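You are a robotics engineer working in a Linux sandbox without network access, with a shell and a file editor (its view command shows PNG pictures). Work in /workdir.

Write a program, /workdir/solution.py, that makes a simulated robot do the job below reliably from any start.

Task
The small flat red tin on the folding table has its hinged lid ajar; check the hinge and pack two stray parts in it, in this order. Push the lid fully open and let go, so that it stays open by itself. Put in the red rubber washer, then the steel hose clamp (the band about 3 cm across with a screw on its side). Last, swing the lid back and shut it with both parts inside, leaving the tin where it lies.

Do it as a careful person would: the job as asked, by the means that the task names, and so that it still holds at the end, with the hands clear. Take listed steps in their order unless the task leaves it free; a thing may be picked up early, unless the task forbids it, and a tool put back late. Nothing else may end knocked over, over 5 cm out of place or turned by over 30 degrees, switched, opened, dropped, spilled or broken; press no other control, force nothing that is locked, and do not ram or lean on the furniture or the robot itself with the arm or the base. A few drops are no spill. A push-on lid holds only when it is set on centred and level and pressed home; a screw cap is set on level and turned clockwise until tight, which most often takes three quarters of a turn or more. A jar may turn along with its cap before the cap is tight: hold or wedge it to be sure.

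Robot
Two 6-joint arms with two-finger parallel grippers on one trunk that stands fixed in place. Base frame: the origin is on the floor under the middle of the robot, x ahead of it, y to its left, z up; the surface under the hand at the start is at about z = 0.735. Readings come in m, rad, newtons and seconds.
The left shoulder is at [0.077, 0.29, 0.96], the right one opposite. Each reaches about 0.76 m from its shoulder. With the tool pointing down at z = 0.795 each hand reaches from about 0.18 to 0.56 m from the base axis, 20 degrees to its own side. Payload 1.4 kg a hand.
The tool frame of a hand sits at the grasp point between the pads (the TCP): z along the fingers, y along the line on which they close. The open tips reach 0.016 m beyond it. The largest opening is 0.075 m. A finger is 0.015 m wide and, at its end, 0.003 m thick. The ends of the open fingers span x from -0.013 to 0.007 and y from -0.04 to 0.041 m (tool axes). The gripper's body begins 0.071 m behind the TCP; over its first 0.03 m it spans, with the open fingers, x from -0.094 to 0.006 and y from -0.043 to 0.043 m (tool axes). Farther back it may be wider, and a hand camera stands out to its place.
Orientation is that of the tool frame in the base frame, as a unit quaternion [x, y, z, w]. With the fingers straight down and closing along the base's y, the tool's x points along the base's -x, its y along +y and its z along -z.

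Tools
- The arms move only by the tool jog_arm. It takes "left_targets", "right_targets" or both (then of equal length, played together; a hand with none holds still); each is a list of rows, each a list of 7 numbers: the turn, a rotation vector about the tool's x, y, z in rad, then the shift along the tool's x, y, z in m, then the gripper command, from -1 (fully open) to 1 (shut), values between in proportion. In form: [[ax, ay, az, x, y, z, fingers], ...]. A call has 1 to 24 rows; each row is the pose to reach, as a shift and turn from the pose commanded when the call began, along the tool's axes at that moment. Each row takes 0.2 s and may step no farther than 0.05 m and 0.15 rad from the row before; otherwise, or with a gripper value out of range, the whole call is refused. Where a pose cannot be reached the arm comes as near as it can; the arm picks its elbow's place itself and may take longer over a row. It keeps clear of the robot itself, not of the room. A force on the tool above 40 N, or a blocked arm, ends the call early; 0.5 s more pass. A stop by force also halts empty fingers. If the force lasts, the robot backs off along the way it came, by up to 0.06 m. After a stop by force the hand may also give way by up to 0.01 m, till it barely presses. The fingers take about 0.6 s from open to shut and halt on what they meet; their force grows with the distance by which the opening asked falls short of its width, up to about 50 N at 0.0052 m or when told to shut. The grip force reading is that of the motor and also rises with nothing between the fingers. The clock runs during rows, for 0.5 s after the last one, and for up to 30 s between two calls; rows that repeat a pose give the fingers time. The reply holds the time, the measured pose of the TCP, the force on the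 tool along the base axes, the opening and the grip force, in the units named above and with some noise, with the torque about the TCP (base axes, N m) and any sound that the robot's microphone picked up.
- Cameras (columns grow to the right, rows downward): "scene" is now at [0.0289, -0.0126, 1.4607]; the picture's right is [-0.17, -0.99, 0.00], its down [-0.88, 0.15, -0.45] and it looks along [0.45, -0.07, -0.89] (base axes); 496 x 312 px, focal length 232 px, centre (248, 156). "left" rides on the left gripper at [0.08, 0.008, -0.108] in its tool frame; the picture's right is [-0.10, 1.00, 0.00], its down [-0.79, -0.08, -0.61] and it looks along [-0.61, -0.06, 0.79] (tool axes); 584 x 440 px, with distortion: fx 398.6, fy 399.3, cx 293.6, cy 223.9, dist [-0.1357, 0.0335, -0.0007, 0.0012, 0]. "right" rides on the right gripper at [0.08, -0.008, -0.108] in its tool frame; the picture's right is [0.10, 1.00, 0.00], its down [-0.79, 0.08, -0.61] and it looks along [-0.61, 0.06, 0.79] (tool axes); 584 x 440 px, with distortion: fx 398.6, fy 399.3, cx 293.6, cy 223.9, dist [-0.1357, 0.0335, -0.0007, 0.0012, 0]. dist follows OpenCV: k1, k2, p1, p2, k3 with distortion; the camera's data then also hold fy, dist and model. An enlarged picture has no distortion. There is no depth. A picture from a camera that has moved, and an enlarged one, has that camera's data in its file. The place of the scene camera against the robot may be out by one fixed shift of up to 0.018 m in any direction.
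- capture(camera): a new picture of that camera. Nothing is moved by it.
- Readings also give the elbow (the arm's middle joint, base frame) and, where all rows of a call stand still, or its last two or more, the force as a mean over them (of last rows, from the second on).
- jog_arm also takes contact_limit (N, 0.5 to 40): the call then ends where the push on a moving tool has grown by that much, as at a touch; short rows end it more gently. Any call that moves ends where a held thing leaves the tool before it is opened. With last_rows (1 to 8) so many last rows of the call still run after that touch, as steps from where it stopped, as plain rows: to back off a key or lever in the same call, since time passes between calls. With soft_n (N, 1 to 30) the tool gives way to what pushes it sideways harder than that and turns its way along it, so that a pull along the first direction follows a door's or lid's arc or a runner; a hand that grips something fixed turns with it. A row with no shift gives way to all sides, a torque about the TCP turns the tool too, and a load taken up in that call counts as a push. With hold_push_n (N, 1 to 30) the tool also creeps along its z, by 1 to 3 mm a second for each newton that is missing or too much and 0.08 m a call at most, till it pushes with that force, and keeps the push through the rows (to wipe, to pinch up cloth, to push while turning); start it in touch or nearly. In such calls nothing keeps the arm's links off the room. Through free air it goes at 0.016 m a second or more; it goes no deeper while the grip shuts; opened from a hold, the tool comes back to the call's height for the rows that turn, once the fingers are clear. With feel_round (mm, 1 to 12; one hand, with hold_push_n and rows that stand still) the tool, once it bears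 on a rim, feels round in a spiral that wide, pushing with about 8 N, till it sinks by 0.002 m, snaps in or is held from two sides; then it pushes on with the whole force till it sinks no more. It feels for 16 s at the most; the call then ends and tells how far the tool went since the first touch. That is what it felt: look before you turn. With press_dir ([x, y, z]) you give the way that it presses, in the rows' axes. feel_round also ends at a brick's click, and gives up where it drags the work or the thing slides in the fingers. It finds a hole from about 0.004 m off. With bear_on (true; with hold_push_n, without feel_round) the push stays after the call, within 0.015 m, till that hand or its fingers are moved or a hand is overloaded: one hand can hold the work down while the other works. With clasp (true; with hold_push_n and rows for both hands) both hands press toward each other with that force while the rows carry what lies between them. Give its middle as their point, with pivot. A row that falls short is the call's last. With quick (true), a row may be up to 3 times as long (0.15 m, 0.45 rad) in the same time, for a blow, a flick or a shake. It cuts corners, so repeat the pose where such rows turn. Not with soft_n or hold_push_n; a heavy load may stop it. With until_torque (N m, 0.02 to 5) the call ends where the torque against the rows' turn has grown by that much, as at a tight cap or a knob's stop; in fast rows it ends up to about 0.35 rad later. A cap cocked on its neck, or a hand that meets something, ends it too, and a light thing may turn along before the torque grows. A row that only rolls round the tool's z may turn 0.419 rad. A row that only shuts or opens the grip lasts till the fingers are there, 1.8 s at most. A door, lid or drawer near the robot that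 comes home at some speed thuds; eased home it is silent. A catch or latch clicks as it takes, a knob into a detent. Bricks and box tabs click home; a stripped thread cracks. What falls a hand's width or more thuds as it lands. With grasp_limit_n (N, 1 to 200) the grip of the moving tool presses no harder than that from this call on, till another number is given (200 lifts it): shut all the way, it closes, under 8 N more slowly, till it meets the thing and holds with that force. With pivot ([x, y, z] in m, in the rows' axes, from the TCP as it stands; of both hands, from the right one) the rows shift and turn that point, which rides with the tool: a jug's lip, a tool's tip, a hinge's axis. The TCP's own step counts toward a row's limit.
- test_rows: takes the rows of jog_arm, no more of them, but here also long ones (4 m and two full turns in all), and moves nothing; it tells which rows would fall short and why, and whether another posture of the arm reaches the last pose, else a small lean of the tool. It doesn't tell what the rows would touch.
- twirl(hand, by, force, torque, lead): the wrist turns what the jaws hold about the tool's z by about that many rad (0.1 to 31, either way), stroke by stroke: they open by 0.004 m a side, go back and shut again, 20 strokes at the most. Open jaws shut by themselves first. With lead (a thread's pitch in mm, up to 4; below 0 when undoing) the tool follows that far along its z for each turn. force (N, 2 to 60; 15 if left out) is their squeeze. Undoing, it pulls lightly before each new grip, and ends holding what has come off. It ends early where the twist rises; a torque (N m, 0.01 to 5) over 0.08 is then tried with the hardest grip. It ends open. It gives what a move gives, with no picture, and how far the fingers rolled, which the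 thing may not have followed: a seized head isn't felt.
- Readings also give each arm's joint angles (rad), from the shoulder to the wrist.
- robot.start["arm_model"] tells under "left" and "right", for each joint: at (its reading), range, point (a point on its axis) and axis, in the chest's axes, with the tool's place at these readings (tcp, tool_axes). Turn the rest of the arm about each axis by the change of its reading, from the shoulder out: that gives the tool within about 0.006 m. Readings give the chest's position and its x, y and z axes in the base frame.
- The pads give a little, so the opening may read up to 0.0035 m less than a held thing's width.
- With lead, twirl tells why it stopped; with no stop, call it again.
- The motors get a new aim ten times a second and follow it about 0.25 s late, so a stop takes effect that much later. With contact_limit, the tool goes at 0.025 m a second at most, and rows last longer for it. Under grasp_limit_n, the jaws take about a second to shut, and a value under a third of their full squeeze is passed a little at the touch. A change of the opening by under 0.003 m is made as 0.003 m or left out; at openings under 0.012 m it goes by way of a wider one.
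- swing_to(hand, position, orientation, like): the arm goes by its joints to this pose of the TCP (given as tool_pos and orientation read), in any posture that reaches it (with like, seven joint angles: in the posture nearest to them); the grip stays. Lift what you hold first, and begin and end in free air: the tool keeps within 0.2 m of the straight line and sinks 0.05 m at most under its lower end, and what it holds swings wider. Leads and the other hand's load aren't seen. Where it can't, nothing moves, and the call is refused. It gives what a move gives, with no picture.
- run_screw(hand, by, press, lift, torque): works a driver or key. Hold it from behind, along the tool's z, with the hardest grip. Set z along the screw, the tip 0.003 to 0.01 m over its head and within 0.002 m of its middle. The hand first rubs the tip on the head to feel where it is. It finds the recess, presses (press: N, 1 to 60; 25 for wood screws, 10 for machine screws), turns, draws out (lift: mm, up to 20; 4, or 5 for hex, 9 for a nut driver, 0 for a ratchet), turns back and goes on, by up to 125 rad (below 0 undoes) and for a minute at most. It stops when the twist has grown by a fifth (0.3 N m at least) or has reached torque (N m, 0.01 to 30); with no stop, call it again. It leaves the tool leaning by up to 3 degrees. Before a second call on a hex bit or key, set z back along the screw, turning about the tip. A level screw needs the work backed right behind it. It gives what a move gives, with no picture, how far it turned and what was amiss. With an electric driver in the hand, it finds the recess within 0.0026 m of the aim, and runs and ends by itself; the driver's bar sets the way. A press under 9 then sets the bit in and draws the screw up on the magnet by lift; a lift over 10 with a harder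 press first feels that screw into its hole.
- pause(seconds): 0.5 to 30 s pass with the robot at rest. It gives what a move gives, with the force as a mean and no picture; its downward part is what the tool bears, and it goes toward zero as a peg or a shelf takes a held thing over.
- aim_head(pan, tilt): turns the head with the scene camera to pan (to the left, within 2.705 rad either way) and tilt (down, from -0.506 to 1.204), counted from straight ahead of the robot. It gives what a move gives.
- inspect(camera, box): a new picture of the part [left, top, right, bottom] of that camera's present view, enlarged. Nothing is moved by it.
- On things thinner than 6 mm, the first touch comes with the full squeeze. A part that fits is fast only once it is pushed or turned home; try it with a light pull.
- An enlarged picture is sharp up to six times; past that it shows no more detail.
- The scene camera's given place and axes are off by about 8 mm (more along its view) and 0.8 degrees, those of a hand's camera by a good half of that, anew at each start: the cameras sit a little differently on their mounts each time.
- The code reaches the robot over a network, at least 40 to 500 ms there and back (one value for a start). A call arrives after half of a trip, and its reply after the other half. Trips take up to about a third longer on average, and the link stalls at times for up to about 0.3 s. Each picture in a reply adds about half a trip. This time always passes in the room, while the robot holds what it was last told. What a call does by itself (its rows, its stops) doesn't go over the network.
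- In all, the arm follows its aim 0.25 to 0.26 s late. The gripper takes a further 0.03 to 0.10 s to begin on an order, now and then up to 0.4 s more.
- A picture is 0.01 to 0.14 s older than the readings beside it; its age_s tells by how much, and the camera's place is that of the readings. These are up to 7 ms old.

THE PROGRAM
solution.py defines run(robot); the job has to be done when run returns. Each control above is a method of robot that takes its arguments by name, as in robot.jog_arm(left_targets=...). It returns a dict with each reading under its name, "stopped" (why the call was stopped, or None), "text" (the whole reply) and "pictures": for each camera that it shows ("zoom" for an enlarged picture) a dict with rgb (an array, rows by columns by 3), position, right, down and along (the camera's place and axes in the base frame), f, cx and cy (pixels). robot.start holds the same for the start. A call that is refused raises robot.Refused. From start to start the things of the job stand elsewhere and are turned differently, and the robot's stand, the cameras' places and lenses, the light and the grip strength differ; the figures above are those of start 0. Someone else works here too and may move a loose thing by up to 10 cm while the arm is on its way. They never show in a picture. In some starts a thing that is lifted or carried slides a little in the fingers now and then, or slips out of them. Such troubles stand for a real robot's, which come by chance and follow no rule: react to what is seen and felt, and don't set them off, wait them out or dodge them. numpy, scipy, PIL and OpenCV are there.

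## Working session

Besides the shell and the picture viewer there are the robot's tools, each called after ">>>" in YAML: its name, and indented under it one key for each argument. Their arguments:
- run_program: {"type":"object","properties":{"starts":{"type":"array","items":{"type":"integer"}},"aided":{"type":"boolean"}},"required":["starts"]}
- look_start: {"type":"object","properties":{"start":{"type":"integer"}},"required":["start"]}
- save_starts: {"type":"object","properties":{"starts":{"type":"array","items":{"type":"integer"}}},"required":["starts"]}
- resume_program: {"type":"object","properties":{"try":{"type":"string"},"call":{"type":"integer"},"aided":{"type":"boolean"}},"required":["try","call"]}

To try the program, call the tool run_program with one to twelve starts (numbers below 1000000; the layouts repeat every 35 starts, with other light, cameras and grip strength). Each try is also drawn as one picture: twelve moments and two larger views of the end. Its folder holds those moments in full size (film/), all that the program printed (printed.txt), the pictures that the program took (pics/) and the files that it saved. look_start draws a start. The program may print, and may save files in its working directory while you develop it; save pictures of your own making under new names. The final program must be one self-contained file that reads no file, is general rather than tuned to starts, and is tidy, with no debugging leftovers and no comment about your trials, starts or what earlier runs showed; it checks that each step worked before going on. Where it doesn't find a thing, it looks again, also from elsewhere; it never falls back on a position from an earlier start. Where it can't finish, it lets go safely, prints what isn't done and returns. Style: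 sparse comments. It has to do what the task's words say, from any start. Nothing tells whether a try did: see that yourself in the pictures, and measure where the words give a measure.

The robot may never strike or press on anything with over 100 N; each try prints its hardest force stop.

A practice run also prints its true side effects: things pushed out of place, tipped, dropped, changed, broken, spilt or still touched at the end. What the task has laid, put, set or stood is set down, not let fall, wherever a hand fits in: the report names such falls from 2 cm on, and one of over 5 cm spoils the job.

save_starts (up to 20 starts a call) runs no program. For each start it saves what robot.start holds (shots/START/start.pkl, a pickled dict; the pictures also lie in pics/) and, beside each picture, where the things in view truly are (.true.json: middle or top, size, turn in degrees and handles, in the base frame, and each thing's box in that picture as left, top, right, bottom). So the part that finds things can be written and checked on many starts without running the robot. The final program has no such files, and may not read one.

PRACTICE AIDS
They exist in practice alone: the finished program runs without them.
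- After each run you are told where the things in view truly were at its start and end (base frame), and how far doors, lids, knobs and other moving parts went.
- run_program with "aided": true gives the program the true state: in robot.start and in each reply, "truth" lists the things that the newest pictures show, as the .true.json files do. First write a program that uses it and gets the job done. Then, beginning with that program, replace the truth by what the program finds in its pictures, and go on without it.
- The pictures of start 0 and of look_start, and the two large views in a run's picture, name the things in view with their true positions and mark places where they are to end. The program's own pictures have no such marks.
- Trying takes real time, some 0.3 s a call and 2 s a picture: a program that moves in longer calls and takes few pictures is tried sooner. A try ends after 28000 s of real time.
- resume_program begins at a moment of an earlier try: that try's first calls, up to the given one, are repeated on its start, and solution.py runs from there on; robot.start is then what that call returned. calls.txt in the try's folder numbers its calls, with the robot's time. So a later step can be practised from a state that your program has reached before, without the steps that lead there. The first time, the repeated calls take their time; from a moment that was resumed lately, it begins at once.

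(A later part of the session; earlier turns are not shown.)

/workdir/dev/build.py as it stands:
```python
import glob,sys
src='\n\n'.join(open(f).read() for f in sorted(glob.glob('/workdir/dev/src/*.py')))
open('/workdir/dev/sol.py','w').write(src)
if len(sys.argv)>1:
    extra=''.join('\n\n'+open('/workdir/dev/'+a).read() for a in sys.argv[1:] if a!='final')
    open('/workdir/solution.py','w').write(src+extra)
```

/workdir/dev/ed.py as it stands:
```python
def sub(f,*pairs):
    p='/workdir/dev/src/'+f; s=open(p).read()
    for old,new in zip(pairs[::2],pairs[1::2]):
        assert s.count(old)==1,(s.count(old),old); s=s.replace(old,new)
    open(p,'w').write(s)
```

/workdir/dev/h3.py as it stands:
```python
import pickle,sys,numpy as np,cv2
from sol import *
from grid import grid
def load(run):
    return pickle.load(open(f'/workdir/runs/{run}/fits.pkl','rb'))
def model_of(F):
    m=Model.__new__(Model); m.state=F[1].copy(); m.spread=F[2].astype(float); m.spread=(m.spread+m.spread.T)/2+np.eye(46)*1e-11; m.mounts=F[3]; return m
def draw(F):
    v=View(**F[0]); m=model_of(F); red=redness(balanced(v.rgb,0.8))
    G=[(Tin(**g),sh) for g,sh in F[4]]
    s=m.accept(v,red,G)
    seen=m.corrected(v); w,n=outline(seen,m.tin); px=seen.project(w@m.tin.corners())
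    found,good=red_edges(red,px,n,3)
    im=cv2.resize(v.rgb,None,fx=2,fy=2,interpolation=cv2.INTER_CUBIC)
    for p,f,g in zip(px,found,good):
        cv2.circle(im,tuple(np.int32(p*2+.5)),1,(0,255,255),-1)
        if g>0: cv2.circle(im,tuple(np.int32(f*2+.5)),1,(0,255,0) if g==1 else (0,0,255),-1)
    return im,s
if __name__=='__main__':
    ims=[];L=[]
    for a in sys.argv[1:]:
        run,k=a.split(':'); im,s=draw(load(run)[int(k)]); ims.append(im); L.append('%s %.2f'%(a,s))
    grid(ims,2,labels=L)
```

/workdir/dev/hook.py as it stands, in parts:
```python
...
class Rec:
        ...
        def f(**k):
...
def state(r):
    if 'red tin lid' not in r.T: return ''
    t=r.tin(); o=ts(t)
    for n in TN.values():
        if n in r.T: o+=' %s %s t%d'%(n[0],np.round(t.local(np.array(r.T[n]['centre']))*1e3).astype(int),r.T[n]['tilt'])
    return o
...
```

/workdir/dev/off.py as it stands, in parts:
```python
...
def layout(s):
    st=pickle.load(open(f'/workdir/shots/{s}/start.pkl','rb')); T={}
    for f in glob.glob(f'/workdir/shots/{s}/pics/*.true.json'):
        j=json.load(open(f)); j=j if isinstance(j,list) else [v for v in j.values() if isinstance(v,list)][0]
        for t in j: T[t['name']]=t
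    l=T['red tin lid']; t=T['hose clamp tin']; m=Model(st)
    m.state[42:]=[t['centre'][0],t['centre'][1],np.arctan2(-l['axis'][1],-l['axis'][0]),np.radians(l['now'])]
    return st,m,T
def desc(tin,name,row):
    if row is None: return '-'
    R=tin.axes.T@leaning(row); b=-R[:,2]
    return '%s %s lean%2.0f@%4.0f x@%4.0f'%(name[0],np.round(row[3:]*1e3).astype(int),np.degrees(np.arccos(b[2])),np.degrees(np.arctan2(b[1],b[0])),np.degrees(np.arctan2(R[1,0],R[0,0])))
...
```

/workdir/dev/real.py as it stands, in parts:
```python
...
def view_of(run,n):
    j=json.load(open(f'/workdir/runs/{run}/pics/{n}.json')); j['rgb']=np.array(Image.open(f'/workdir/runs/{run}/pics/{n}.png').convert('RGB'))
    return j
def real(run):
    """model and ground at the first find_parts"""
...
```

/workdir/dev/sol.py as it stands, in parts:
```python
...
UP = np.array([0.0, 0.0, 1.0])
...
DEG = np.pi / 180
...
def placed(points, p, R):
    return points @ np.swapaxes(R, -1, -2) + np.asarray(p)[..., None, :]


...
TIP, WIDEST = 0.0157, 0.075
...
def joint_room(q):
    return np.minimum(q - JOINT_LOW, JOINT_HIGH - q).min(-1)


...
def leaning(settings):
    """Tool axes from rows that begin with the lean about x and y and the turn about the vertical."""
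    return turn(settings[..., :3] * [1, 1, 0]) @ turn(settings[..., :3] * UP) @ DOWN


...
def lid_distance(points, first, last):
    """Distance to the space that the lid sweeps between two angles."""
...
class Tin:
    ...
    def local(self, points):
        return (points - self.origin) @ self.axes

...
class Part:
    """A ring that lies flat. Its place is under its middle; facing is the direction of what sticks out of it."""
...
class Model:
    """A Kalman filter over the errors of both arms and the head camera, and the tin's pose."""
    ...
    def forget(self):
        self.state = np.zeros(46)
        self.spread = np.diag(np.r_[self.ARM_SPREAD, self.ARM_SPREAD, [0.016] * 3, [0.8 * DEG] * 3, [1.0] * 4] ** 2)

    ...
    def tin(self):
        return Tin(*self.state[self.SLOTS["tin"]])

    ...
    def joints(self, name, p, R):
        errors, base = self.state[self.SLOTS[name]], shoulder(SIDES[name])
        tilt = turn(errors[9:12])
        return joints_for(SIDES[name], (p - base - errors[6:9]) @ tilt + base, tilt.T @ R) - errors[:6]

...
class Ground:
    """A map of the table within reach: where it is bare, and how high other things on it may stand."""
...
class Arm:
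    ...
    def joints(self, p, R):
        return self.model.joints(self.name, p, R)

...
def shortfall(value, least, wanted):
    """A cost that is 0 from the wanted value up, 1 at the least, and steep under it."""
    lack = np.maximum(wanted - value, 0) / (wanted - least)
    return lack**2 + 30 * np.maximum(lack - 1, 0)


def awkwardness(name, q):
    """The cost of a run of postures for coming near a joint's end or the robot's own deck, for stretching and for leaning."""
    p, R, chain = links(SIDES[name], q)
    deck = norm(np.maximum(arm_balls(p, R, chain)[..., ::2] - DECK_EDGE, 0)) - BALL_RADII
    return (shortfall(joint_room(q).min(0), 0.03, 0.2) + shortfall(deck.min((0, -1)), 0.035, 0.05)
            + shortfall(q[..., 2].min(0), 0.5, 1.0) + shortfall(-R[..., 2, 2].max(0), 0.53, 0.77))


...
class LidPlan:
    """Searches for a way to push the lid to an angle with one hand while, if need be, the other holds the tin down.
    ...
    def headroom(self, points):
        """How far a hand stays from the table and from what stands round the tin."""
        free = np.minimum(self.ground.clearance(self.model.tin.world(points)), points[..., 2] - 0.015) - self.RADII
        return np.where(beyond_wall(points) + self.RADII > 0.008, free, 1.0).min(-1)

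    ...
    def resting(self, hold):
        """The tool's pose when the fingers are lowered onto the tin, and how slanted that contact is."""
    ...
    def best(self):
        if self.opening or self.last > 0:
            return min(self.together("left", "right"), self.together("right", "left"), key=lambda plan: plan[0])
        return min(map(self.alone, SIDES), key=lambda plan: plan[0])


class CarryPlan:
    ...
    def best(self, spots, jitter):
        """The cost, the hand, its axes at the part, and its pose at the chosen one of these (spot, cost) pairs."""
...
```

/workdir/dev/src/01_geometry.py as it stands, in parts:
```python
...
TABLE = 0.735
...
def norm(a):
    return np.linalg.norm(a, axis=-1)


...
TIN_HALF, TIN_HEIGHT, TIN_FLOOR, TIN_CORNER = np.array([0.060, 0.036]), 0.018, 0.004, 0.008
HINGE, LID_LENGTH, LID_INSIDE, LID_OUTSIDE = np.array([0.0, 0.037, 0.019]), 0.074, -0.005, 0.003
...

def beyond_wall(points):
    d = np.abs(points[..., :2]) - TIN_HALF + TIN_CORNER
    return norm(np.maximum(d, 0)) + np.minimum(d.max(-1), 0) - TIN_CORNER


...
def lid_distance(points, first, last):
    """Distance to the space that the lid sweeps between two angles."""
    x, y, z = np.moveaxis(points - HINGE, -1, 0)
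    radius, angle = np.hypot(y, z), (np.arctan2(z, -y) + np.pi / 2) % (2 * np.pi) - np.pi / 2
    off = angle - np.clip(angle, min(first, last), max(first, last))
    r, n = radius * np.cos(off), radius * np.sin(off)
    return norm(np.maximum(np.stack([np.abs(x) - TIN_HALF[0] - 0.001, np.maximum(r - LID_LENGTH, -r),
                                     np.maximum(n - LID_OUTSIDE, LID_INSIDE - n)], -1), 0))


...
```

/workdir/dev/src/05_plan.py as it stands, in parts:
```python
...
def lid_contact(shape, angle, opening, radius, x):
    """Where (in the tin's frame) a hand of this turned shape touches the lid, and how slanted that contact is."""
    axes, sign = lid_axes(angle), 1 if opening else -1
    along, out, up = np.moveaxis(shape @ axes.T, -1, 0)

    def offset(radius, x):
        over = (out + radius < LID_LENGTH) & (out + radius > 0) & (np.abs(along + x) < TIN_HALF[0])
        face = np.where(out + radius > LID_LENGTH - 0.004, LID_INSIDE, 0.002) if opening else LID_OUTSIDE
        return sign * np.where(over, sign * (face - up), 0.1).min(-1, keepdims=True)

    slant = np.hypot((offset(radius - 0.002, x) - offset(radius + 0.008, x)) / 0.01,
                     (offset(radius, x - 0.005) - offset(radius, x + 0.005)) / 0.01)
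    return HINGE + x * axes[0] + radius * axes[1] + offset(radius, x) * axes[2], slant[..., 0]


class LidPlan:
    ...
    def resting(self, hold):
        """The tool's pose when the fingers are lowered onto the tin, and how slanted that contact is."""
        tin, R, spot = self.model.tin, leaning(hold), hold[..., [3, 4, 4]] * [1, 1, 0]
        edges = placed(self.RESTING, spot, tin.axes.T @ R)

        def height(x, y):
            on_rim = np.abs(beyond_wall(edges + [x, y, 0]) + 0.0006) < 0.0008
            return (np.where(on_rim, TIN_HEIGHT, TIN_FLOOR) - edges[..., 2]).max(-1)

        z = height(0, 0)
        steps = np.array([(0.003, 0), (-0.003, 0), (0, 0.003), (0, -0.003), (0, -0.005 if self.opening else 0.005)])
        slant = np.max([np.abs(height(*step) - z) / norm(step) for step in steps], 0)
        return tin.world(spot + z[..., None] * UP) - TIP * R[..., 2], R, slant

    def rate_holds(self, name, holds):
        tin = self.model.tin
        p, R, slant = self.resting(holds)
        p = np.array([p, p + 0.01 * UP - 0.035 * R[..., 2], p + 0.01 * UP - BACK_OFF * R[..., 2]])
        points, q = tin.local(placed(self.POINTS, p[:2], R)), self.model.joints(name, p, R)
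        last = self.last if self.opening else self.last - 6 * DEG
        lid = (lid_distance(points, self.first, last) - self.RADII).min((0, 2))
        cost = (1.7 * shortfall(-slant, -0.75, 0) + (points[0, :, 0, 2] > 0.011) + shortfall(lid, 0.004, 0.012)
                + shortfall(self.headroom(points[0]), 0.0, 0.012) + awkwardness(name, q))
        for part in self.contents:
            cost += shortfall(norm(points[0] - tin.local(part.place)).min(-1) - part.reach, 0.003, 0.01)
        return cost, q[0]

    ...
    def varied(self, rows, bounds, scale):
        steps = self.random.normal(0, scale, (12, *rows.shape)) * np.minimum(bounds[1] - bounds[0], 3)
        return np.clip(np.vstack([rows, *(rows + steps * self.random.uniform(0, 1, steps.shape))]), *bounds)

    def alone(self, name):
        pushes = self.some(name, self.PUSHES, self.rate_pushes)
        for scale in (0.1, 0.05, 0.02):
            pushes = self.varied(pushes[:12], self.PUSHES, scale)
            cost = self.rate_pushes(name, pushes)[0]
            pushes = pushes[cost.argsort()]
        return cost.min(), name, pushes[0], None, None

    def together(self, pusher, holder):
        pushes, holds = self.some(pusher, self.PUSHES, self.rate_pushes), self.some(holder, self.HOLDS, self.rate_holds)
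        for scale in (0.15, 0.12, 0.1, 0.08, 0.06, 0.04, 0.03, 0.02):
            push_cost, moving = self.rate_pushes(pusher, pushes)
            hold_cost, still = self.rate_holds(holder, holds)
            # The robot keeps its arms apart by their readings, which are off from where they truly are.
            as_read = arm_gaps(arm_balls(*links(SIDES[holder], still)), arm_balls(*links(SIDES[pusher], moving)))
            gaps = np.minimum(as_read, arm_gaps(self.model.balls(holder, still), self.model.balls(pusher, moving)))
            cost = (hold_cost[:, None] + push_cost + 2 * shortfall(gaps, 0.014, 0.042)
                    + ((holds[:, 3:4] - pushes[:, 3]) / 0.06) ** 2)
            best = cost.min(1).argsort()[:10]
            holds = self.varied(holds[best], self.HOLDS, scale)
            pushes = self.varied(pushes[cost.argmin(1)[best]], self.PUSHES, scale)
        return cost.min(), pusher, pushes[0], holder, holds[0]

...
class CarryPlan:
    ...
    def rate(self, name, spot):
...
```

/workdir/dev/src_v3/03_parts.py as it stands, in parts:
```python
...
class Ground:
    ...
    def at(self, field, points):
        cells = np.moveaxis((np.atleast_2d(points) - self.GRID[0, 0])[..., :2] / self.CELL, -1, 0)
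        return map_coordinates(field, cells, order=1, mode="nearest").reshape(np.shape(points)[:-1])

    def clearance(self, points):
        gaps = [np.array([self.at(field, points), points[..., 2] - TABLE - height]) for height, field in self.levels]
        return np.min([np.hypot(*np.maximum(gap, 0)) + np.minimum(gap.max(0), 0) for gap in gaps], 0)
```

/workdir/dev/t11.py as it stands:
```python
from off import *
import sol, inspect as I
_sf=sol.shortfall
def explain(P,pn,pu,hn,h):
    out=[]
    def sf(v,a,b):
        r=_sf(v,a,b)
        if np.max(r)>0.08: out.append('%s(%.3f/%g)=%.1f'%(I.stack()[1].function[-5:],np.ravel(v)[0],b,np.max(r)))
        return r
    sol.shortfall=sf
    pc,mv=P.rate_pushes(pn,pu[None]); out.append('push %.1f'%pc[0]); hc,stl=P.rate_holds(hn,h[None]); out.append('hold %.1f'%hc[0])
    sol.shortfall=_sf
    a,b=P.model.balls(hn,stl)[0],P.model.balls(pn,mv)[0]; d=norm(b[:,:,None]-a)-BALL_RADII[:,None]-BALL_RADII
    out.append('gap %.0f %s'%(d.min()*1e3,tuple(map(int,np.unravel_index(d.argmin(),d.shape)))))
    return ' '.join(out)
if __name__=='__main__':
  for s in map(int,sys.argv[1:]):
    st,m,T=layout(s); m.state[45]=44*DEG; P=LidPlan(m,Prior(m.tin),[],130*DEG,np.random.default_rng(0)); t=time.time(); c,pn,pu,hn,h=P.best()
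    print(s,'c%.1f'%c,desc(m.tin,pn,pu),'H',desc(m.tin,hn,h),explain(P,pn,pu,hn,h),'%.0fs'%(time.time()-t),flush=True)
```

```bash
cd /workdir/dev; cat > t12.py <<'EOF'
from off import *
for s in range(35):
    st,m,T=layout(s); t=m.tin; o='%2d tin %.3f %.3f yaw %4.0f'%(s,t.x,t.y,t.yaw/DEG)
    for n in ['new washer','hose clamp']:
        if n in T: o+='  %s w%s l%s'%(n[0],np.round(T[n]['centre'][:2],2),np.round(t.local(np.array(T[n]['centre']))[:2]*1e3).astype(int))
    print(o)
EOF
python t12.py; ls ../shots | wc -l
```

```text
 0 tin 0.509 -0.013 yaw   -4  n w[0.52 0.12] l[ -1 132]  h w[0.46 0.06] l[-58  70]
 1 tin 0.355 0.047 yaw    6  n w[0.34 0.22] l[  1 170]  h w[0.38 0.24] l[ 51 187]
 2 tin 0.425 -0.134 yaw   -5  n w[ 0.37 -0.04] l[-62  87]  h w[0.48 0.03] l[ 41 171]
 3 tin 0.375 -0.084 yaw   -5  n w[0.37 0.14] l[-28 227]  h w[ 0.36 -0.01] l[-26  76]
 4 tin 0.363 -0.030 yaw -135  n w[0.28 0.13] l[ -50 -171]  h w[0.31 0.16] l[ -99 -176]
 5 tin 0.425 -0.134 yaw   -5  n w[ 0.41 -0.02] l[-28 116]  h w[0.37 0.15] l[-81 282]
 6 tin 0.403 -0.105 yaw    9  n w[ 0.3 -0. ] l[-92 117]  h w[0.31 0.04] l[-67 162]
 7 tin 0.349 -0.026 yaw -119  n w[0.46 0.08] l[-150   41]  h w[0.46 0.13] l[-193   22]
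 8 tin 0.447 -0.059 yaw    5  n w[0.31 0.22] l[-107  292]  h w[0.45 0.12] l[ 23 179]
 9 tin 0.458 -0.033 yaw  -19  n w[0.4  0.11] l[-104  114]  h w[0.31 0.13] l[-190  109]
10 tin 0.331 -0.035 yaw -142  n w[0.3  0.07] l[ -38 -108]  h w[0.37 0.13] l[-131 -110]
11 tin 0.367 0.023 yaw  -46  n w[0.32 0.16] l[-131   55]  h w[0.34 0.21] l[-154  111]
12 tin 0.425 -0.134 yaw   -5  n w[ 0.44 -0.05] l[ 2 86]  h w[0.36 0.12] l[-93 252]
13 tin 0.369 -0.035 yaw   14  n w[0.31 0.16] l[ -9 198]  h w[0.37 0.19] l[ 62 221]
14 tin 0.401 -0.050 yaw -161  n w[0.31 0.06] l[  52 -129]  h w[0.43 0.04] l[-59 -78]
15 tin 0.425 -0.084 yaw   -5  n w[0.41 0.06] l[-32 143]  h w[0.36 0.14] l[-90 221]
16 tin 0.457 -0.039 yaw  -16  n w[0.44 0.11] l[-56 136]  h w[0.39 0.11] l[-103  123]
17 tin 0.464 -0.042 yaw   10  n w[0.52 0.18] l[ 97 213]  h w[0.45 0.07] l[  8 109]
18 tin 0.482 -0.024 yaw  -69  n w[0.48 0.17] l[-187   66]  h w[0.5  0.11] l[-120   67]
19 tin 0.384 -0.016 yaw  174  n w[0.46 0.12] l[ -59 -147]  h w[ 0.51 -0.02] l[-125  -14]
20 tin 0.376 -0.038 yaw  177  n w[0.38 0.03] l[  2 -72]
21 tin 0.385 0.007 yaw -178  n w[ 0.29 -0.02] l[97 24]  h w[0.43 0.17] l[ -52 -164]
22 tin 0.403 -0.035 yaw  170  n w[0.38 0.16] l[  61 -191]  h w[0.37 0.05] l[ 50 -80]
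23 tin 0.411 -0.071 yaw -158  n w[0.31 0.12] l[  19 -217]  h w[0.41 0.04] l[ -40 -109]
24 tin 0.375 -0.034 yaw   -5  n w[0.29 0.22] l[-107  242]  h w[0.45 0.22] l[ 54 262]
25 tin 0.397 -0.026 yaw  158  n w[0.4 0.1] l[  44 -117]  h w[ 0.5  -0.03] l[-96 -36]
26 tin 0.375 -0.134 yaw   -5  n w[0.36 0.11] l[-42 244]  h w[ 0.3 -0. ] l[-92 124]
27 tin 0.415 -0.021 yaw  -31  n w[0.47 0.15] l[-42 177]  h w[ 0.55 -0.02] l[119  68]
28 tin 0.362 0.038 yaw  -90  n w[0.47 0.08] l[-47 109]  h w[0.33 0.14] l[-107  -35]
29 tin 0.410 -0.066 yaw    5  n w[0.44 0.11] l[ 44 175]  h w[ 0.52 -0.05] l[116   6]
30 tin 0.426 -0.022 yaw   59  n w[0.36 0.21] l[164 172]  h w[0.55 0.17] l[229  -3]
31 tin 0.423 0.024 yaw  138  n w[0.48 0.24] l[ 102 -194]  h w[0.43 0.23] l[ 131 -159]
32 tin 0.448 -0.005 yaw -176  n w[0.42 0.18] l[  12 -184]  h w[0.42 0.07] l[ 23 -80]
33 tin 0.425 -0.084 yaw   -5  n w[0.36 0.12] l[-82 200]  h w[0.33 0.01] l[-101   87]
34 tin 0.438 0.009 yaw -156  n w[0.44 0.24] l[ -95 -206]  h w[0.33 0.06] l[ 79 -90]
35
```

```bash
cd /workdir/dev; export OMP_NUM_THREADS=1; cat > mkreal.py <<'EOF'
from real import *
import os
D={}
for run in sorted(os.listdir('/workdir/runs')):
    if run[:3] in ('022','023','024','025'):
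        try:
            m,g,ps=real(run); g.colours=None; g.levels=[(h,f.astype(np.float32)) for h,f in g.levels]; g.clutter=g.clutter.astype(np.float32); g.bare=g.bare.astype(np.float32)
            m.state[45]=45*DEG; D[run]=(m.state,m.mounts,g.__dict__,[p.__dict__ for p in ps])
        except Exception as e: print(run,repr(e))
pickle.dump(D,open('real.pkl','wb')); print(len(D))
EOF
python mkreal.py; cat >> off.py <<'EOF'
_REAL={}
def realcase(key):
    if not _REAL: _REAL.update(pickle.load(open('/workdir/dev/real.pkl','rb')))
    run=[r for r in _REAL if r==key or r.endswith('start'+key)][-1]; st,mo,gd,ps=_REAL[run]
    m=Model.__new__(Model); m.forget(); m.state=st.copy(); m.mounts=mo; g=Ground(); g.__dict__.update(gd)
    return m,g,[Part(**p) for p in ps]
EOF
cat > t13.py <<'EOF'
from off import *
import cProfile,pstats
m,g,ps=realcase('26'); P=LidPlan(m,g,[],130*DEG,np.random.default_rng(0))
cProfile.run('P.best()','/tmp/prof'); pstats.Stats('/tmp/prof').sort_stats('cumtime').print_stats(22)
EOF
python t13.py | cut -c1-130
```

```text
29
Thu Dec 24 05:04:11 2026    /tmp/prof

         153040 function calls (153032 primitive calls) in 15.303 seconds

   Ordered by: cumulative time
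   List reduced from 163 to 22 due to restriction <22>

   ncalls  tottime  percall  cumtime  percall filename:lineno(function)
        1    0.000    0.000   15.303   15.303 {built-in method builtins.exec}
        1    0.000    0.000   15.303   15.303 <string>:1(<module>)
        1    0.000    0.000   15.303   15.303 /workdir/dev/sol.py:947(best)
        2    0.003    0.002   15.303    7.651 /workdir/dev/sol.py:932(together)
       32    1.505    0.047    8.985    0.281 /workdir/dev/sol.py:113(arm_gaps)
     4640    6.240    0.001    6.240    0.001 {built-in method scipy.spatial._distance_pybind.cdist_euclidean}
       18    0.027    0.002    4.792    0.266 /workdir/dev/sol.py:899(rate_pushes)
        4    0.005    0.001    4.658    1.164 /workdir/dev/sol.py:914(some)
    11338    2.716    0.000    2.716    0.000 {method 'reduce' of 'numpy.ufunc' objects}
       36    0.077    0.002    2.390    0.066 /workdir/dev/sol.py:858(headroom)
      162    0.434    0.003    1.860    0.011 /workdir/dev/sol.py:186(beyond_wall)
       90    0.008    0.000    1.425    0.016 /workdir/dev/sol.py:863(touching)
       18    0.007    0.000    1.419    0.079 /workdir/dev/sol.py:886(rate_holds)
       36    0.325    0.009    1.318    0.037 /workdir/dev/sol.py:660(clearance)
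    10076    0.015    0.000    1.247    0.000 {method 'min' of 'numpy.ndarray' objects}
       90    0.087    0.001    1.159    0.013 /workdir/dev/sol.py:827(lid_contact)
      450    1.015    0.002    1.067    0.002 /workdir/dev/sol.py:832(offset)
      396    0.001    0.000    0.994    0.003 {method 'max' of 'numpy.ndarray' objects}
       72    0.392    0.005    0.893    0.012 /workdir/dev/sol.py:656(at)
```

```bash
cd /workdir/dev; export OMP_NUM_THREADS=1; cp -r src src_v4; cat > e1.py <<'EOF'
from ed import sub
sub('01_geometry.py','''    return norm(np.maximum(np.stack([np.abs(x) - TIN_HALF[0] - 0.001, np.maximum(r - LID_LENGTH, -r),
                                     np.maximum(n - LID_OUTSIDE, LID_INSIDE - n)], -1), 0))
''','''    return box_distance(np.abs(x) - TIN_HALF[0] - 0.001, np.maximum(r - LID_LENGTH, -r), np.maximum(n - LID_OUTSIDE, LID_INSIDE - n))
''','''def beyond_wall(points):
    d = np.abs(points[..., :2]) - TIN_HALF + TIN_CORNER
    return norm(np.maximum(d, 0)) + np.minimum(d.max(-1), 0) - TIN_CORNER
''','''def box_distance(*beyond):
    """The distance from a box, negative inside it, given how far a point lies beyond it along each axis."""
    return np.sqrt((np.maximum(beyond, 0) ** 2).sum(0)) + np.minimum(np.max(beyond, 0), 0)


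def beyond_wall(points):
    return box_distance(*(np.abs(points[..., k]) - TIN_HALF[k] + TIN_CORNER for k in range(2))) - TIN_CORNER
''')
sub('03_parts.py','''        gaps = [np.array([self.at(field, points), points[..., 2] - TABLE - height]) for height, field in self.levels]
        return np.min([np.hypot(*np.maximum(gap, 0)) + np.minimum(gap.max(0), 0) for gap in gaps], 0)
''','''        return np.min([box_distance(self.at(field, points), points[..., 2] - TABLE - height) for height, field in self.levels], 0)
''')
sub('05_plan.py','''    def alone(self, name):''','''    def polished(self, name, rows, bounds, rate):
        """Each row improved by itself, so that they stay unlike each other."""
        for scale in (0.12, 0.08, 0.05, 0.03):
            options = self.varied(rows, bounds, scale)
            rows = options[rate(name, options)[0].reshape(-1, len(rows)).argmin(0) * len(rows) + np.arange(len(rows))]
        return rows

    def alone(self, name):''','''        for scale in (0.15, 0.12,''','''        holds = self.polished(holder, holds, self.HOLDS, self.rate_holds)
        for scale in (0.15, 0.12,''')
EOF
cat ed.py; python e1.py; python build.py; cat > t14.py <<'EOF'
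from off import *
from t11 import explain
import os
for key in sys.argv[1:]:
    m,g,ps=realcase(key)
    for seed in range(int(os.environ.get('N',2))):
        for pair in (('right','left'),('left','right')):
            P=LidPlan(m,g,[],130*DEG,np.random.default_rng(seed)); t=time.time(); c,pn,pu,hn,h=P.together(*pair)
            print(key,'c%.1f'%c,desc(m.tin,pn,pu),'H',desc(m.tin,hn,h),explain(P,pn,pu,hn,h) if c<12 else '','%.0fs'%(time.time()-t),flush=True)
EOF
(python t14.py 26 73 > o1.txt & python t14.py 24 13 > o2.txt; wait); cat o1.txt o2.txt
```

```text
def sub(f,*pairs):
    p='/workdir/dev/src/'+f; s=open(p).read()
    for old,new in zip(pairs[::2],pairs[1::2]):
        assert s.count(old)==1,(s.count(old),old); s=s.replace(old,new)
    open(p,'w').write(s)
26 c4.8 r [17 30] lean37@ -59 x@-172 H l [-59 -17] lean36@ 153 x@  93 ushes(0.003/0.015)=0.7 push 1.0 holds(-0.449/0)=0.4 holds(0.007/0.012)=0.4 hold 2.1 gap 34 (0, 16, 10) 8s
26 c44.5 l [-45  59] lean52@ 147 x@  98 H r [62 -9] lean41@-108 x@-163  8s
26 c5.1 r [ 11 105] lean32@ -58 x@-176 H l [-59  -5] lean37@ 151 x@  86 ushes(0.004/0.015)=0.5 push 0.9 holds(-0.335/0)=0.2 holds(0.004/0.012)=1.0 dness(0.044/0.05)=0.2 hold 2.6 gap 32 (2, 16, 17) 8s
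26 c31.3 l [-39 505] lean26@ 147 x@  11 H r [62 -5] lean43@-101 x@-152  9s
73 c5.7 r [ 14 108] lean41@ -61 x@-164 H l [-58 -19] lean26@-161 x@  69 dness(0.697/0.77)=0.1 ushes(0.002/0.015)=0.8 push 1.3 holds(-0.306/0)=0.2 holds(0.008/0.012)=0.3 holds(0.002/0.012)=0.7 dness(0.039/0.05)=0.5 hold 2.7 gap 33 (0, 16, 17) 9s
73 c27.3 l [-45 331] lean28@ 142 x@  57 H r [ 62 -10] lean36@-106 x@-151  9s
73 c5.9 r [22  1] lean38@ -58 x@-172 H l [-60 -25] lean20@ 175 x@  62 ushes(0.003/0.015)=0.7 push 1.0 holds(-0.344/0)=0.2 holds(0.007/0.012)=0.4 holds(0.003/0.012)=0.6 dness(0.042/0.05)=0.3 hold 2.7 gap 33 (0, 16, 17) 9s
73 c28.1 l [-45 349] lean30@ 140 x@  55 H r [62 -9] lean37@-106 x@-149  11s
24 c4.9 r [12 77] lean36@ -57 x@-173 H l [-60 -23] lean39@ 144 x@  68 ushes(0.003/0.015)=0.7 push 1.0 holds(-0.423/0)=0.3 holds(0.007/0.012)=0.4 holds(0.008/0.012)=0.1 dness(0.041/0.05)=0.4 hold 2.4 gap 48 (2, 16, 17) 9s
24 c18.8 l [-27 144] lean23@-179 x@-172 H r [61 -2] lean36@ -65 x@-137  8s
24 c4.7 r [ 4 72] lean31@ -53 x@-177 H l [-60 -15] lean39@ 154 x@  79 ushes(0.003/0.015)=0.6 push 0.9 holds(-0.406/0)=0.3 holds(0.008/0.012)=0.3 dness(0.039/0.05)=0.6 hold 2.4 gap 43 (1, 16, 17) 8s
24 c16.2 l [-40 226] lean26@-168 x@  12 H r [ 62 -15] lean27@ -85 x@-143  8s
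13 c2.3 r [-9  3] lean20@ -51 x@ 124 H l [-53 -33] lean31@ 175 x@  75 push 0.5 hold 1.2 gap 35 (0, 0, 0) 9s
13 c3.3 l [-35   0] lean31@ 142 x@  58 H r [ 14 -33] lean17@ -34 x@  94 dness(0.045/0.05)=0.1 push 1.1 hold 1.1 gap 31 (0, 6, 5) 9s
13 c2.3 r [-3 29] lean19@ -53 x@ 127 H l [-48 -37] lean34@ 172 x@  82 push 0.5 holds(0.007/0.012)=0.2 hold 1.2 gap 36 (0, 0, 0) 9s
13 c3.3 l [-18   0] lean37@ 153 x@  67 H r [ 31 -33] lean13@ -56 x@  95 push 1.0 hold 1.2 gap 30 (0, 6, 5) 10s
```

```bash
cd /workdir/dev; export OMP_NUM_THREADS=1; cat > t15.py <<'EOF'
from off import *
from t11 import explain
import os
class Floor(LidPlan):
    def rate_holds(s,name,holds):
        c,q=LidPlan.rate_holds(s,name,holds); p,R,sl=s.resting(holds)
        return c+20*((p+TIP*R[...,2])[:,2]>TABLE+0.011),q
for key in sys.argv[1:]:
    m,g,ps=realcase(key)
    for seed in range(int(os.environ.get('N',2))):
        P=Floor(m,g,[],130*DEG,np.random.default_rng(seed)); t=time.time(); c,pn,pu,hn,h=P.together('right','left')
        print(key,'c%.1f'%c,desc(m.tin,pn,pu),'H',desc(m.tin,hn,h),explain(P,pn,pu,hn,h),'%.0fs'%(time.time()-t),flush=True)
EOF
(python t15.py 26 73 > o1.txt & python t15.py 24 13 > o2.txt; wait); cat o1.txt o2.txt; python - <<'EOF'
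from off import *
st,m,T=layout(26)
for n,t in T.items():
    if 'tray' in n or 'box' in n: print(n,t)
print(list(T))
EOF
```

```text
26 c24.6 r [17 15] lean37@ -59 x@-173 H l [-58 -16] lean34@ 156 x@  93 ushes(0.003/0.015)=0.6 push 0.9 holds(-0.242/0)=0.1 holds(0.006/0.012)=0.6 hold 21.9 gap 31 (0, 16, 10) 9s
26 c26.4 r [20  6] lean40@ -60 x@-171 H l [-62 -30] lean19@ 172 x@  66 dness(0.145/0.2)=0.1 ushes(0.002/0.015)=0.7 push 1.2 holds(-0.359/0)=0.2 holds(0.002/0.012)=0.7 dness(0.038/0.05)=0.6 hold 22.8 gap 28 (1, 16, 17) 10s
73 c25.6 r [15 10] lean42@ -63 x@-163 H l [-58 -15] lean28@-155 x@  68 ushes(0.002/0.015)=0.7 push 1.1 holds(-0.283/0)=0.1 holds(0.007/0.012)=0.4 holds(0.004/0.012)=0.4 dness(0.037/0.05)=0.7 hold 22.8 gap 32 (0, 16, 17) 11s
73 c24.7 r [15  0] lean39@ -61 x@-173 H l [-60 -20] lean43@ 141 x@  85 ushes(0.003/0.015)=0.7 push 1.0 holds(-0.465/0)=0.4 holds(0.007/0.012)=0.3 hold 22.1 gap 41 (3, 16, 17) 12s
24 c24.8 r [ 9 30] lean31@ -54 x@-178 H l [-58 -26] lean35@ 153 x@  63 ushes(0.004/0.015)=0.5 push 0.9 holds(0.006/0.012)=0.6 holds(0.007/0.012)=0.2 dness(0.036/0.05)=0.9 hold 22.6 gap 47 (1, 16, 17) 9s
24 c25.8 r [11  0] lean41@ -64 x@-171 H l [-62 -22] lean37@ 124 x@  21 ushes(0.003/0.015)=0.6 push 1.0 holds(0.005/0.012)=0.7 holds(0.003/0.012)=0.5 dness(0.036/0.05)=0.8 hold 23.1 gap 32 (3, 6, 16) 10s
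13 c23.0 r [ -5 213] lean35@ -70 x@-126 H l [-47 -38] lean34@ 165 x@  76 push 0.9 holds(0.009/0.012)=0.1 holds(0.008/0.012)=0.1 hold 21.3 gap 33 (3, 16, 6) 9s
13 c22.4 r [-5  4] lean21@ -54 x@ 124 H l [-49 -36] lean33@ 172 x@  78 push 0.5 holds(0.007/0.012)=0.2 hold 21.2 gap 36 (0, 0, 0) 10s
['red tin lid', 'new washer', 'hose clamp tin', 'hose clamp', 'rubber stopper', 'rubber eraser block', 'square key', 'steel coupler', 'dark nut', 'brass slug', 'rubber washer', 'carpenter pencil', 'green cap', 'large socket', 'flux brush', 'pocket screwdriver']
```

```bash
cd /workdir/dev; export OMP_NUM_THREADS=1; cat > t16.py <<'EOF'
from off import *
for key in sys.argv[1:]:
    m,g,ps=realcase(key); P=LidPlan(m,g,[],130*DEG,np.random.default_rng(0)); tin=m.tin
    rows=np.random.default_rng(0).uniform([-0.9,-0.9,-3.2,-0.058,-0.034],[0.1,0.9,3.2,-0.03,0.0],(200000,5))
    rows=rows[joint_room(m.joints('left',tin.origin+0.02*UP-[0.05,0,0],leaning(rows)))>0.0]
    out=[]
    for ch in np.array_split(rows,20):
        p,R,sl=P.resting(ch); ok=((p+TIP*R[...,2])[:,2]<TABLE+0.011); ch,p,R,sl=ch[ok],p[ok],R[ok],sl[ok]
        pts=tin.local(placed(P.POINTS,p,R)); lid=(lid_distance(pts,45*DEG,130*DEG)-P.RADII).min(1); hr=P.headroom(pts); q=m.joints('left',p,R); aw=awkwardness('left',q[None])
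        out.append(np.c_[ch,sl,lid,hr,aw])
    o=np.vstack(out); c=1.7*shortfall(-o[:,5],-0.75,0)*0+shortfall(o[:,6],0.004,0.012)+shortfall(o[:,7],0,0.012)+o[:,8]
    print(key,len(o))
    for r in o[c.argsort()[:4]]: print('  ',desc(tin,'l',r[:5]),'slant %.2f lid %.1f head %.1f awk %.1f'%(r[5],r[6]*1e3,r[7]*1e3,r[8]))
    c=c+10*(o[:,5]>0.1)
    for r in o[c.argsort()[:2]]: print('  *',desc(tin,'l',r[:5]),'slant %.2f lid %.1f head %.1f awk %.1f'%(r[5],r[6]*1e3,r[7]*1e3,r[8]))
EOF
python t16.py 26 73 24 13
```

```text
26 48463
   l [-41 -15] lean20@-180 x@  48 slant 0.68 lid 2.2 head 0.6 awk 0.0
   l [-35 -16] lean28@ 173 x@  50 slant 0.57 lid 1.5 head -0.9 awk 0.3
   l [-33 -19] lean30@ 168 x@  46 slant 0.53 lid 1.6 head -1.0 awk 0.6
   l [-37 -21] lean27@ 159 x@  48 slant 0.66 lid 1.4 head -1.1 awk 0.0
  * l [-41 -15] lean20@-180 x@  48 slant 0.68 lid 2.2 head 0.6 awk 0.0
  * l [-35 -16] lean28@ 173 x@  50 slant 0.57 lid 1.5 head -0.9 awk 0.3
73 54141
   l [-41 -15] lean20@ 180 x@  47 slant 0.68 lid 2.1 head -1.0 awk 0.0
   l [-38 -26] lean28@ 133 x@  41 slant 2.38 lid 0.5 head -0.2 awk 0.0
   l [-41 -26] lean26@ 135 x@  40 slant 1.39 lid 0.3 head 0.8 awk 0.0
   l [-43 -13] lean42@ 169 x@  96 slant 0.84 lid 0.3 head 1.8 awk 0.7
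  * l [-41 -15] lean20@ 180 x@  47 slant 0.68 lid 2.1 head -1.0 awk 0.0
  * l [-38 -26] lean28@ 133 x@  41 slant 2.38 lid 0.5 head -0.2 awk 0.0
24 55870
   l [-41 -15] lean20@-180 x@  48 slant 0.68 lid 2.2 head -0.2 awk 0.0
   l [-43  -7] lean43@-177 x@  99 slant 0.81 lid 2.0 head 2.6 awk 0.4
   l [-40  -1] lean46@-168 x@ 101 slant 0.75 lid 1.9 head 1.1 awk 1.0
   l [-37 -21] lean27@ 159 x@  48 slant 0.66 lid 1.5 head -0.8 awk 0.0
  * l [-41 -15] lean20@-180 x@  48 slant 0.68 lid 2.2 head -0.2 awk 0.0
  * l [-43  -7] lean43@-177 x@  99 slant 0.81 lid 2.0 head 2.6 awk 0.4
13 65080
   l [-40 -25] lean18@ 164 x@  60 slant 1.31 lid 4.4 head 13.8 awk 0.0
   l [-49 -21] lean 4@ 163 x@  71 slant 1.64 lid 4.4 head 13.3 awk 0.0
   l [-46 -21] lean 5@-120 x@  73 slant 1.23 lid 4.6 head 9.3 awk 0.0
   l [-44 -22] lean 9@-171 x@  66 slant 1.25 lid 4.1 head 10.6 awk 0.0
  * l [-40 -25] lean18@ 164 x@  60 slant 1.31 lid 4.4 head 13.8 awk 0.0
  * l [-49 -21] lean 4@ 163 x@  71 slant 1.64 lid 4.4 head 13.3 awk 0.0
```

```bash
cd /workdir/dev; export OMP_NUM_THREADS=1; cat > e1.py <<'EOF'
from ed import sub
sub('05_plan.py','''        steps = np.array([(0.003, 0), (-0.003, 0), (0, 0.003), (0, -0.003), (0, -0.005 if self.opening else 0.005)])
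        slant = np.max([np.abs(height(*step) - z) / norm(step) for step in steps], 0)
''','''        slips = np.tile([0.002, 0.0042], 6) * np.exp(1j * np.arange(12) * np.pi / 6)
        slant = np.mean([np.minimum(np.abs(height(slip.real, slip.imag) - z) / abs(slip), 1.5) for slip in slips], 0)
''','''        cost = (1.7 * shortfall(-slant, -0.75, 0) + (points[0, :, 0, 2] > 0.011) + shortfall(lid, 0.004, 0.012)
                + shortfall(self.headroom(points[0]), 0.0, 0.012) + awkwardness(name, q))
''','''        cost = (6 * slant + (points[0, :, 0, 2] > 0.011) + shortfall(lid, 0.004, 0.012)
                + shortfall(self.headroom(points[0]), 0.0, 0.012) + awkwardness(name, q))
''','''and how slanted that contact is."""
        tin, R, spot''','''and how slanted that contact is if they miss a little."""
        tin, R, spot''')
EOF
python e1.py; python build.py; sed -i "s/out.append('hold %.1f'%hc\[0\])/out.append('slant %.2f hold %.1f'%(P.resting(h)[2],hc[0]))/" t11.py; sed -i "s/for pair in (('right','left'),('left','right')):/for pair in (('right','left'),('left','right'))[:int(os.environ.get('PAIRS',2))]:/" t14.py
(N=3 PAIRS=1 python t14.py 26 73 38 > o1.txt & N=3 PAIRS=1 python t14.py 24 36 12 > o2.txt; wait); cat o1.txt o2.txt
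```

```text
26 c5.7 r [11 99] lean35@ -59 x@-173 H l [-59 -23] lean40@ 148 x@  93 ushes(0.004/0.015)=0.6 push 0.9 holds(0.008/0.012)=0.3 holds(0.008/0.012)=0.1 dness(0.045/0.05)=0.1 slant 0.27 hold 3.1 gap 31 (0, 16, 10) 10s
26 c5.7 r [10 41] lean32@ -55 x@-176 H l [-59 -23] lean45@ 140 x@  94 ushes(0.004/0.015)=0.6 push 0.9 holds(0.007/0.012)=0.4 dness(0.044/0.05)=0.2 dness(0.687/0.77)=0.1 slant 0.25 hold 3.2 gap 33 (3, 16, 17) 11s
26 c5.8 r [13 75] lean31@ -57 x@-175 H l [-59  -9] lean33@ 167 x@  93 ushes(0.005/0.015)=0.5 push 0.9 holds(0.007/0.012)=0.5 dness(0.044/0.05)=0.2 slant 0.24 hold 3.1 gap 30 (0, 16, 10) 9s
73 c5.8 r [ 7 18] lean39@ -60 x@-172 H l [-58 -28] lean45@ 143 x@  93 ushes(0.002/0.015)=0.7 push 1.0 holds(0.008/0.012)=0.3 holds(0.005/0.012)=0.3 slant 0.27 hold 3.3 gap 33 (3, 16, 17) 9s
73 c5.9 r [11 15] lean38@ -60 x@-173 H l [-59  -8] lean37@ 158 x@  92 ushes(0.003/0.015)=0.7 push 1.0 holds(0.006/0.012)=0.5 dness(0.045/0.05)=0.1 slant 0.25 hold 3.2 gap 36 (2, 16, 17) 11s
73 c5.2 r [ 13 125] lean32@ -55 x@-174 H l [-59 -16] lean45@ 142 x@  93 ushes(0.004/0.015)=0.6 push 0.9 holds(0.007/0.012)=0.3 slant 0.21 hold 2.7 gap 38 (2, 16, 17) 9s
38 c6.1 r [13 63] lean31@ -57 x@-176 H l [-60 -12] lean29@ 169 x@  79 ushes(0.005/0.015)=0.5 push 0.8 holds(0.005/0.012)=0.7 holds(0.006/0.012)=0.2 dness(0.042/0.05)=0.3 slant 0.22 hold 3.5 gap 31 (0, 16, 17) 9s
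38 c5.5 r [8 0] lean37@ -59 x@-173 H l [-59 -10] lean40@ 150 x@  93 ushes(0.003/0.015)=0.6 push 0.9 holds(0.006/0.012)=0.6 dness(0.045/0.05)=0.1 slant 0.23 hold 3.1 gap 34 (3, 16, 17) 9s
38 c6.3 r [ 10 143] lean37@ -58 x@-169 H l [-58 -20] lean36@ 154 x@  95 ushes(0.001/0.015)=0.8 push 1.2 holds(0.007/0.012)=0.4 slant 0.28 hold 3.2 gap 27 (2, 16, 17) 9s
24 c5.0 r [10 29] lean31@ -56 x@-177 H l [-59 -24] lean33@ 157 x@  66 ushes(0.004/0.015)=0.5 push 0.8 holds(0.006/0.012)=0.6 holds(0.007/0.012)=0.2 dness(0.039/0.05)=0.5 slant 0.08 hold 2.7 gap 43 (1, 16, 17) 10s
24 c5.8 r [14 72] lean34@ -59 x@-175 H l [-59 -27] lean32@ 161 x@  65 ushes(0.004/0.015)=0.5 push 0.9 holds(0.006/0.012)=0.5 holds(0.005/0.012)=0.4 dness(0.037/0.05)=0.8 slant 0.13 hold 3.4 gap 47 (1, 16, 17) 10s
24 c5.1 r [ 9 39] lean31@ -56 x@-178 H l [-59 -24] lean35@ 156 x@  65 ushes(0.005/0.015)=0.5 push 0.8 holds(0.006/0.012)=0.5 holds(0.007/0.012)=0.2 dness(0.037/0.05)=0.8 slant 0.08 hold 2.9 gap 44 (1, 16, 17) 9s
36 c2.8 r [34  0] lean25@ -80 x@ 141 H l [-11 -37] lean37@ 177 x@  87 push 0.7 holds(0.010/0.012)=0.1 holds(0.007/0.012)=0.2 slant 0.00 hold 1.3 gap 33 (0, 5, 8) 9s
36 c2.8 r [18  0] lean24@ -74 x@ 140 H l [-31 -38] lean31@ 173 x@  83 push 0.6 holds(0.009/0.012)=0.2 holds(0.008/0.012)=0.1 slant 0.00 hold 1.3 gap 33 (0, 5, 8) 10s
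36 c3.9 r [8 2] lean49@-117 x@ -32 H l [ 60 -25] lean45@  53 x@ 142 dness(0.696/0.77)=0.1 push 0.6 holds(0.005/0.012)=0.7 holds(0.005/0.012)=0.4 dness(0.667/0.77)=0.2 slant 0.00 hold 2.3 gap 37 (3, 0, 16) 9s
12 c3.0 r [-11  58] lean30@ -59 x@-176 H l [-58 -20] lean42@ 152 x@  61 ushes(0.006/0.015)=0.3 push 0.6 holds(0.008/0.012)=0.2 holds(0.007/0.012)=0.2 slant 0.03 hold 1.6 gap 40 (2, 16, 17) 11s
12 c3.0 r [ -8 100] lean28@ -60 x@-178 H l [-58 -23] lean44@ 147 x@  56 ushes(0.007/0.015)=0.3 push 0.6 holds(0.008/0.012)=0.2 holds(0.007/0.012)=0.2 dness(0.044/0.05)=0.2 slant 0.00 hold 1.7 gap 41 (2, 16, 17) 9s
12 c3.0 r [-5 36] lean29@ -63 x@-176 H l [-58 -19] lean43@ 151 x@  61 ushes(0.008/0.015)=0.2 push 0.5 holds(0.008/0.012)=0.2 holds(0.007/0.012)=0.2 dness(0.046/0.05)=0.1 slant 0.03 hold 1.7 gap 41 (2, 16, 17) 10s
```

```bash
cd /workdir/dev; cat x_q.py | head -60; ls -la coll.pkl; cat c3.py | head -40; sed -i 's/cost = (6 \* slant/cost = (14 * slant/' src/05_plan.py; python build.py; export OMP_NUM_THREADS=1; (N=3 PAIRS=1 python t14.py 26 > o1.txt & N=3 PAIRS=1 python t14.py 73 > o2.txt; wait); cat o1.txt o2.txt
```

```text
def run(robot):
    r=robot
    print(r.start['text'][-700:-150]); print(r.start['left_joint angles'])
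-rw-r--r-- 1 agent agent 357352 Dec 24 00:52 coll.pkl
from off import *
st,m,T=layout(4)
o=pickle.load(open('../runs/016_start4/body.pkl','rb'))
bad=np.array(['short' in t for n,q,t in o]); print(len(o),bad.sum(),set(t[:70] for n,q,t in o if 'body' not in t))
B=np.array([m.balls(n,q) for n,q,t in o])
for X,Z in [(0.14,0.893),(0.15,0.893),(0.13,0.893),(0.16,0.88),(0.14,0.87),(0.14,0.91),(0.12,0.91)]:
    d=np.hypot(np.maximum(B[...,0]-X,0),np.maximum(B[...,2]-Z,0))-BALL_RADII; g=d.min(1)
    print(X,Z,'bad top',np.sort(g[bad])[-6:],d.argmin(1)[bad][np.argsort(g[bad])[-6:]],'good low',np.sort(g[~bad])[:3], (g[~bad]<g[bad].max()).sum())
for q,n in [(np.array([1.216,0.309,2.19,0.188,2.356,0.333]),'right')]:
    b=m.balls(n,q); print((np.hypot(np.maximum(b[...,0]-0.14,0),np.maximum(b[...,2]-0.893,0))-BALL_RADII).min())
print('---')
clean=np.array([('short' not in t) or ('body' in t and 'joint' not in t.split(';')[0] and 'row 12' in t or 'body' in t and ', 12 (' in t and 'joint' not in t.split(';')[0]) for n,q,t in o])
d=np.hypot(np.maximum(B[...,0]-0.14,0),np.maximum(B[...,2]-0.893,0))-BALL_RADII; g=d.min(1)
b=clean&bad; print(clean.sum(),b.sum())
for i in np.flatnonzero(b)[np.argsort(-g[b])][:12]: print(o[i][0],round(g[i],3),d[i].argmin(),B[i,d[i].argmin()],o[i][1],o[i][2][22:110])
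print(np.sort(g[~bad])[:30])
26 c7.5 r [17 22] lean35@ -59 x@-174 H l [-58 -15] lean40@ 144 x@  96 ushes(0.004/0.015)=0.6 push 0.9 holds(0.005/0.012)=0.8 slant 0.20 hold 4.7 gap 31 (2, 16, 17) 11s
26 c7.2 r [36 16] lean40@ -64 x@-154 H l [-59 -33] lean17@ 135 x@  43 ushes(0.002/0.015)=0.8 push 1.5 holds(0.004/0.012)=0.9 holds(0.002/0.012)=0.7 dness(0.043/0.05)=0.2 slant 0.01 hold 2.9 gap 32 (2, 16, 17) 9s
26 c6.8 r [ 9 42] lean36@ -58 x@-174 H l [-59 -20] lean39@ 149 x@  93 ushes(0.002/0.015)=0.7 push 1.0 holds(0.008/0.012)=0.3 dness(0.045/0.05)=0.1 slant 0.20 hold 4.3 gap 32 (0, 16, 10) 9s
73 c7.4 r [34  0] lean41@ -64 x@-158 H l [-59 -33] lean19@ 139 x@  37 ushes(0.003/0.015)=0.7 push 1.3 holds(0.004/0.012)=0.9 holds(0.002/0.012)=0.7 dness(0.041/0.05)=0.3 slant 0.05 hold 3.6 gap 37 (3, 6, 16) 10s
73 c7.6 r [20  0] lean46@ -64 x@-162 H l [-57 -12] lean26@-149 x@  62 dness(0.690/0.77)=0.1 ushes(0.002/0.015)=0.8 push 1.5 holds(0.004/0.012)=0.9 holds(0.004/0.012)=0.4 dness(0.040/0.05)=0.4 slant 0.10 hold 4.3 gap 32 (0, 16, 17) 9s
73 c7.8 r [34  2] lean45@ -63 x@-155 H l [-60 -32] lean13@ 152 x@  37 dness(0.700/0.77)=0.1 ushes(0.002/0.015)=0.8 push 1.5 holds(0.005/0.012)=0.9 holds(0.002/0.012)=0.6 slant 0.07 hold 3.5 gap 31 (3, 16, 16) 9s
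```

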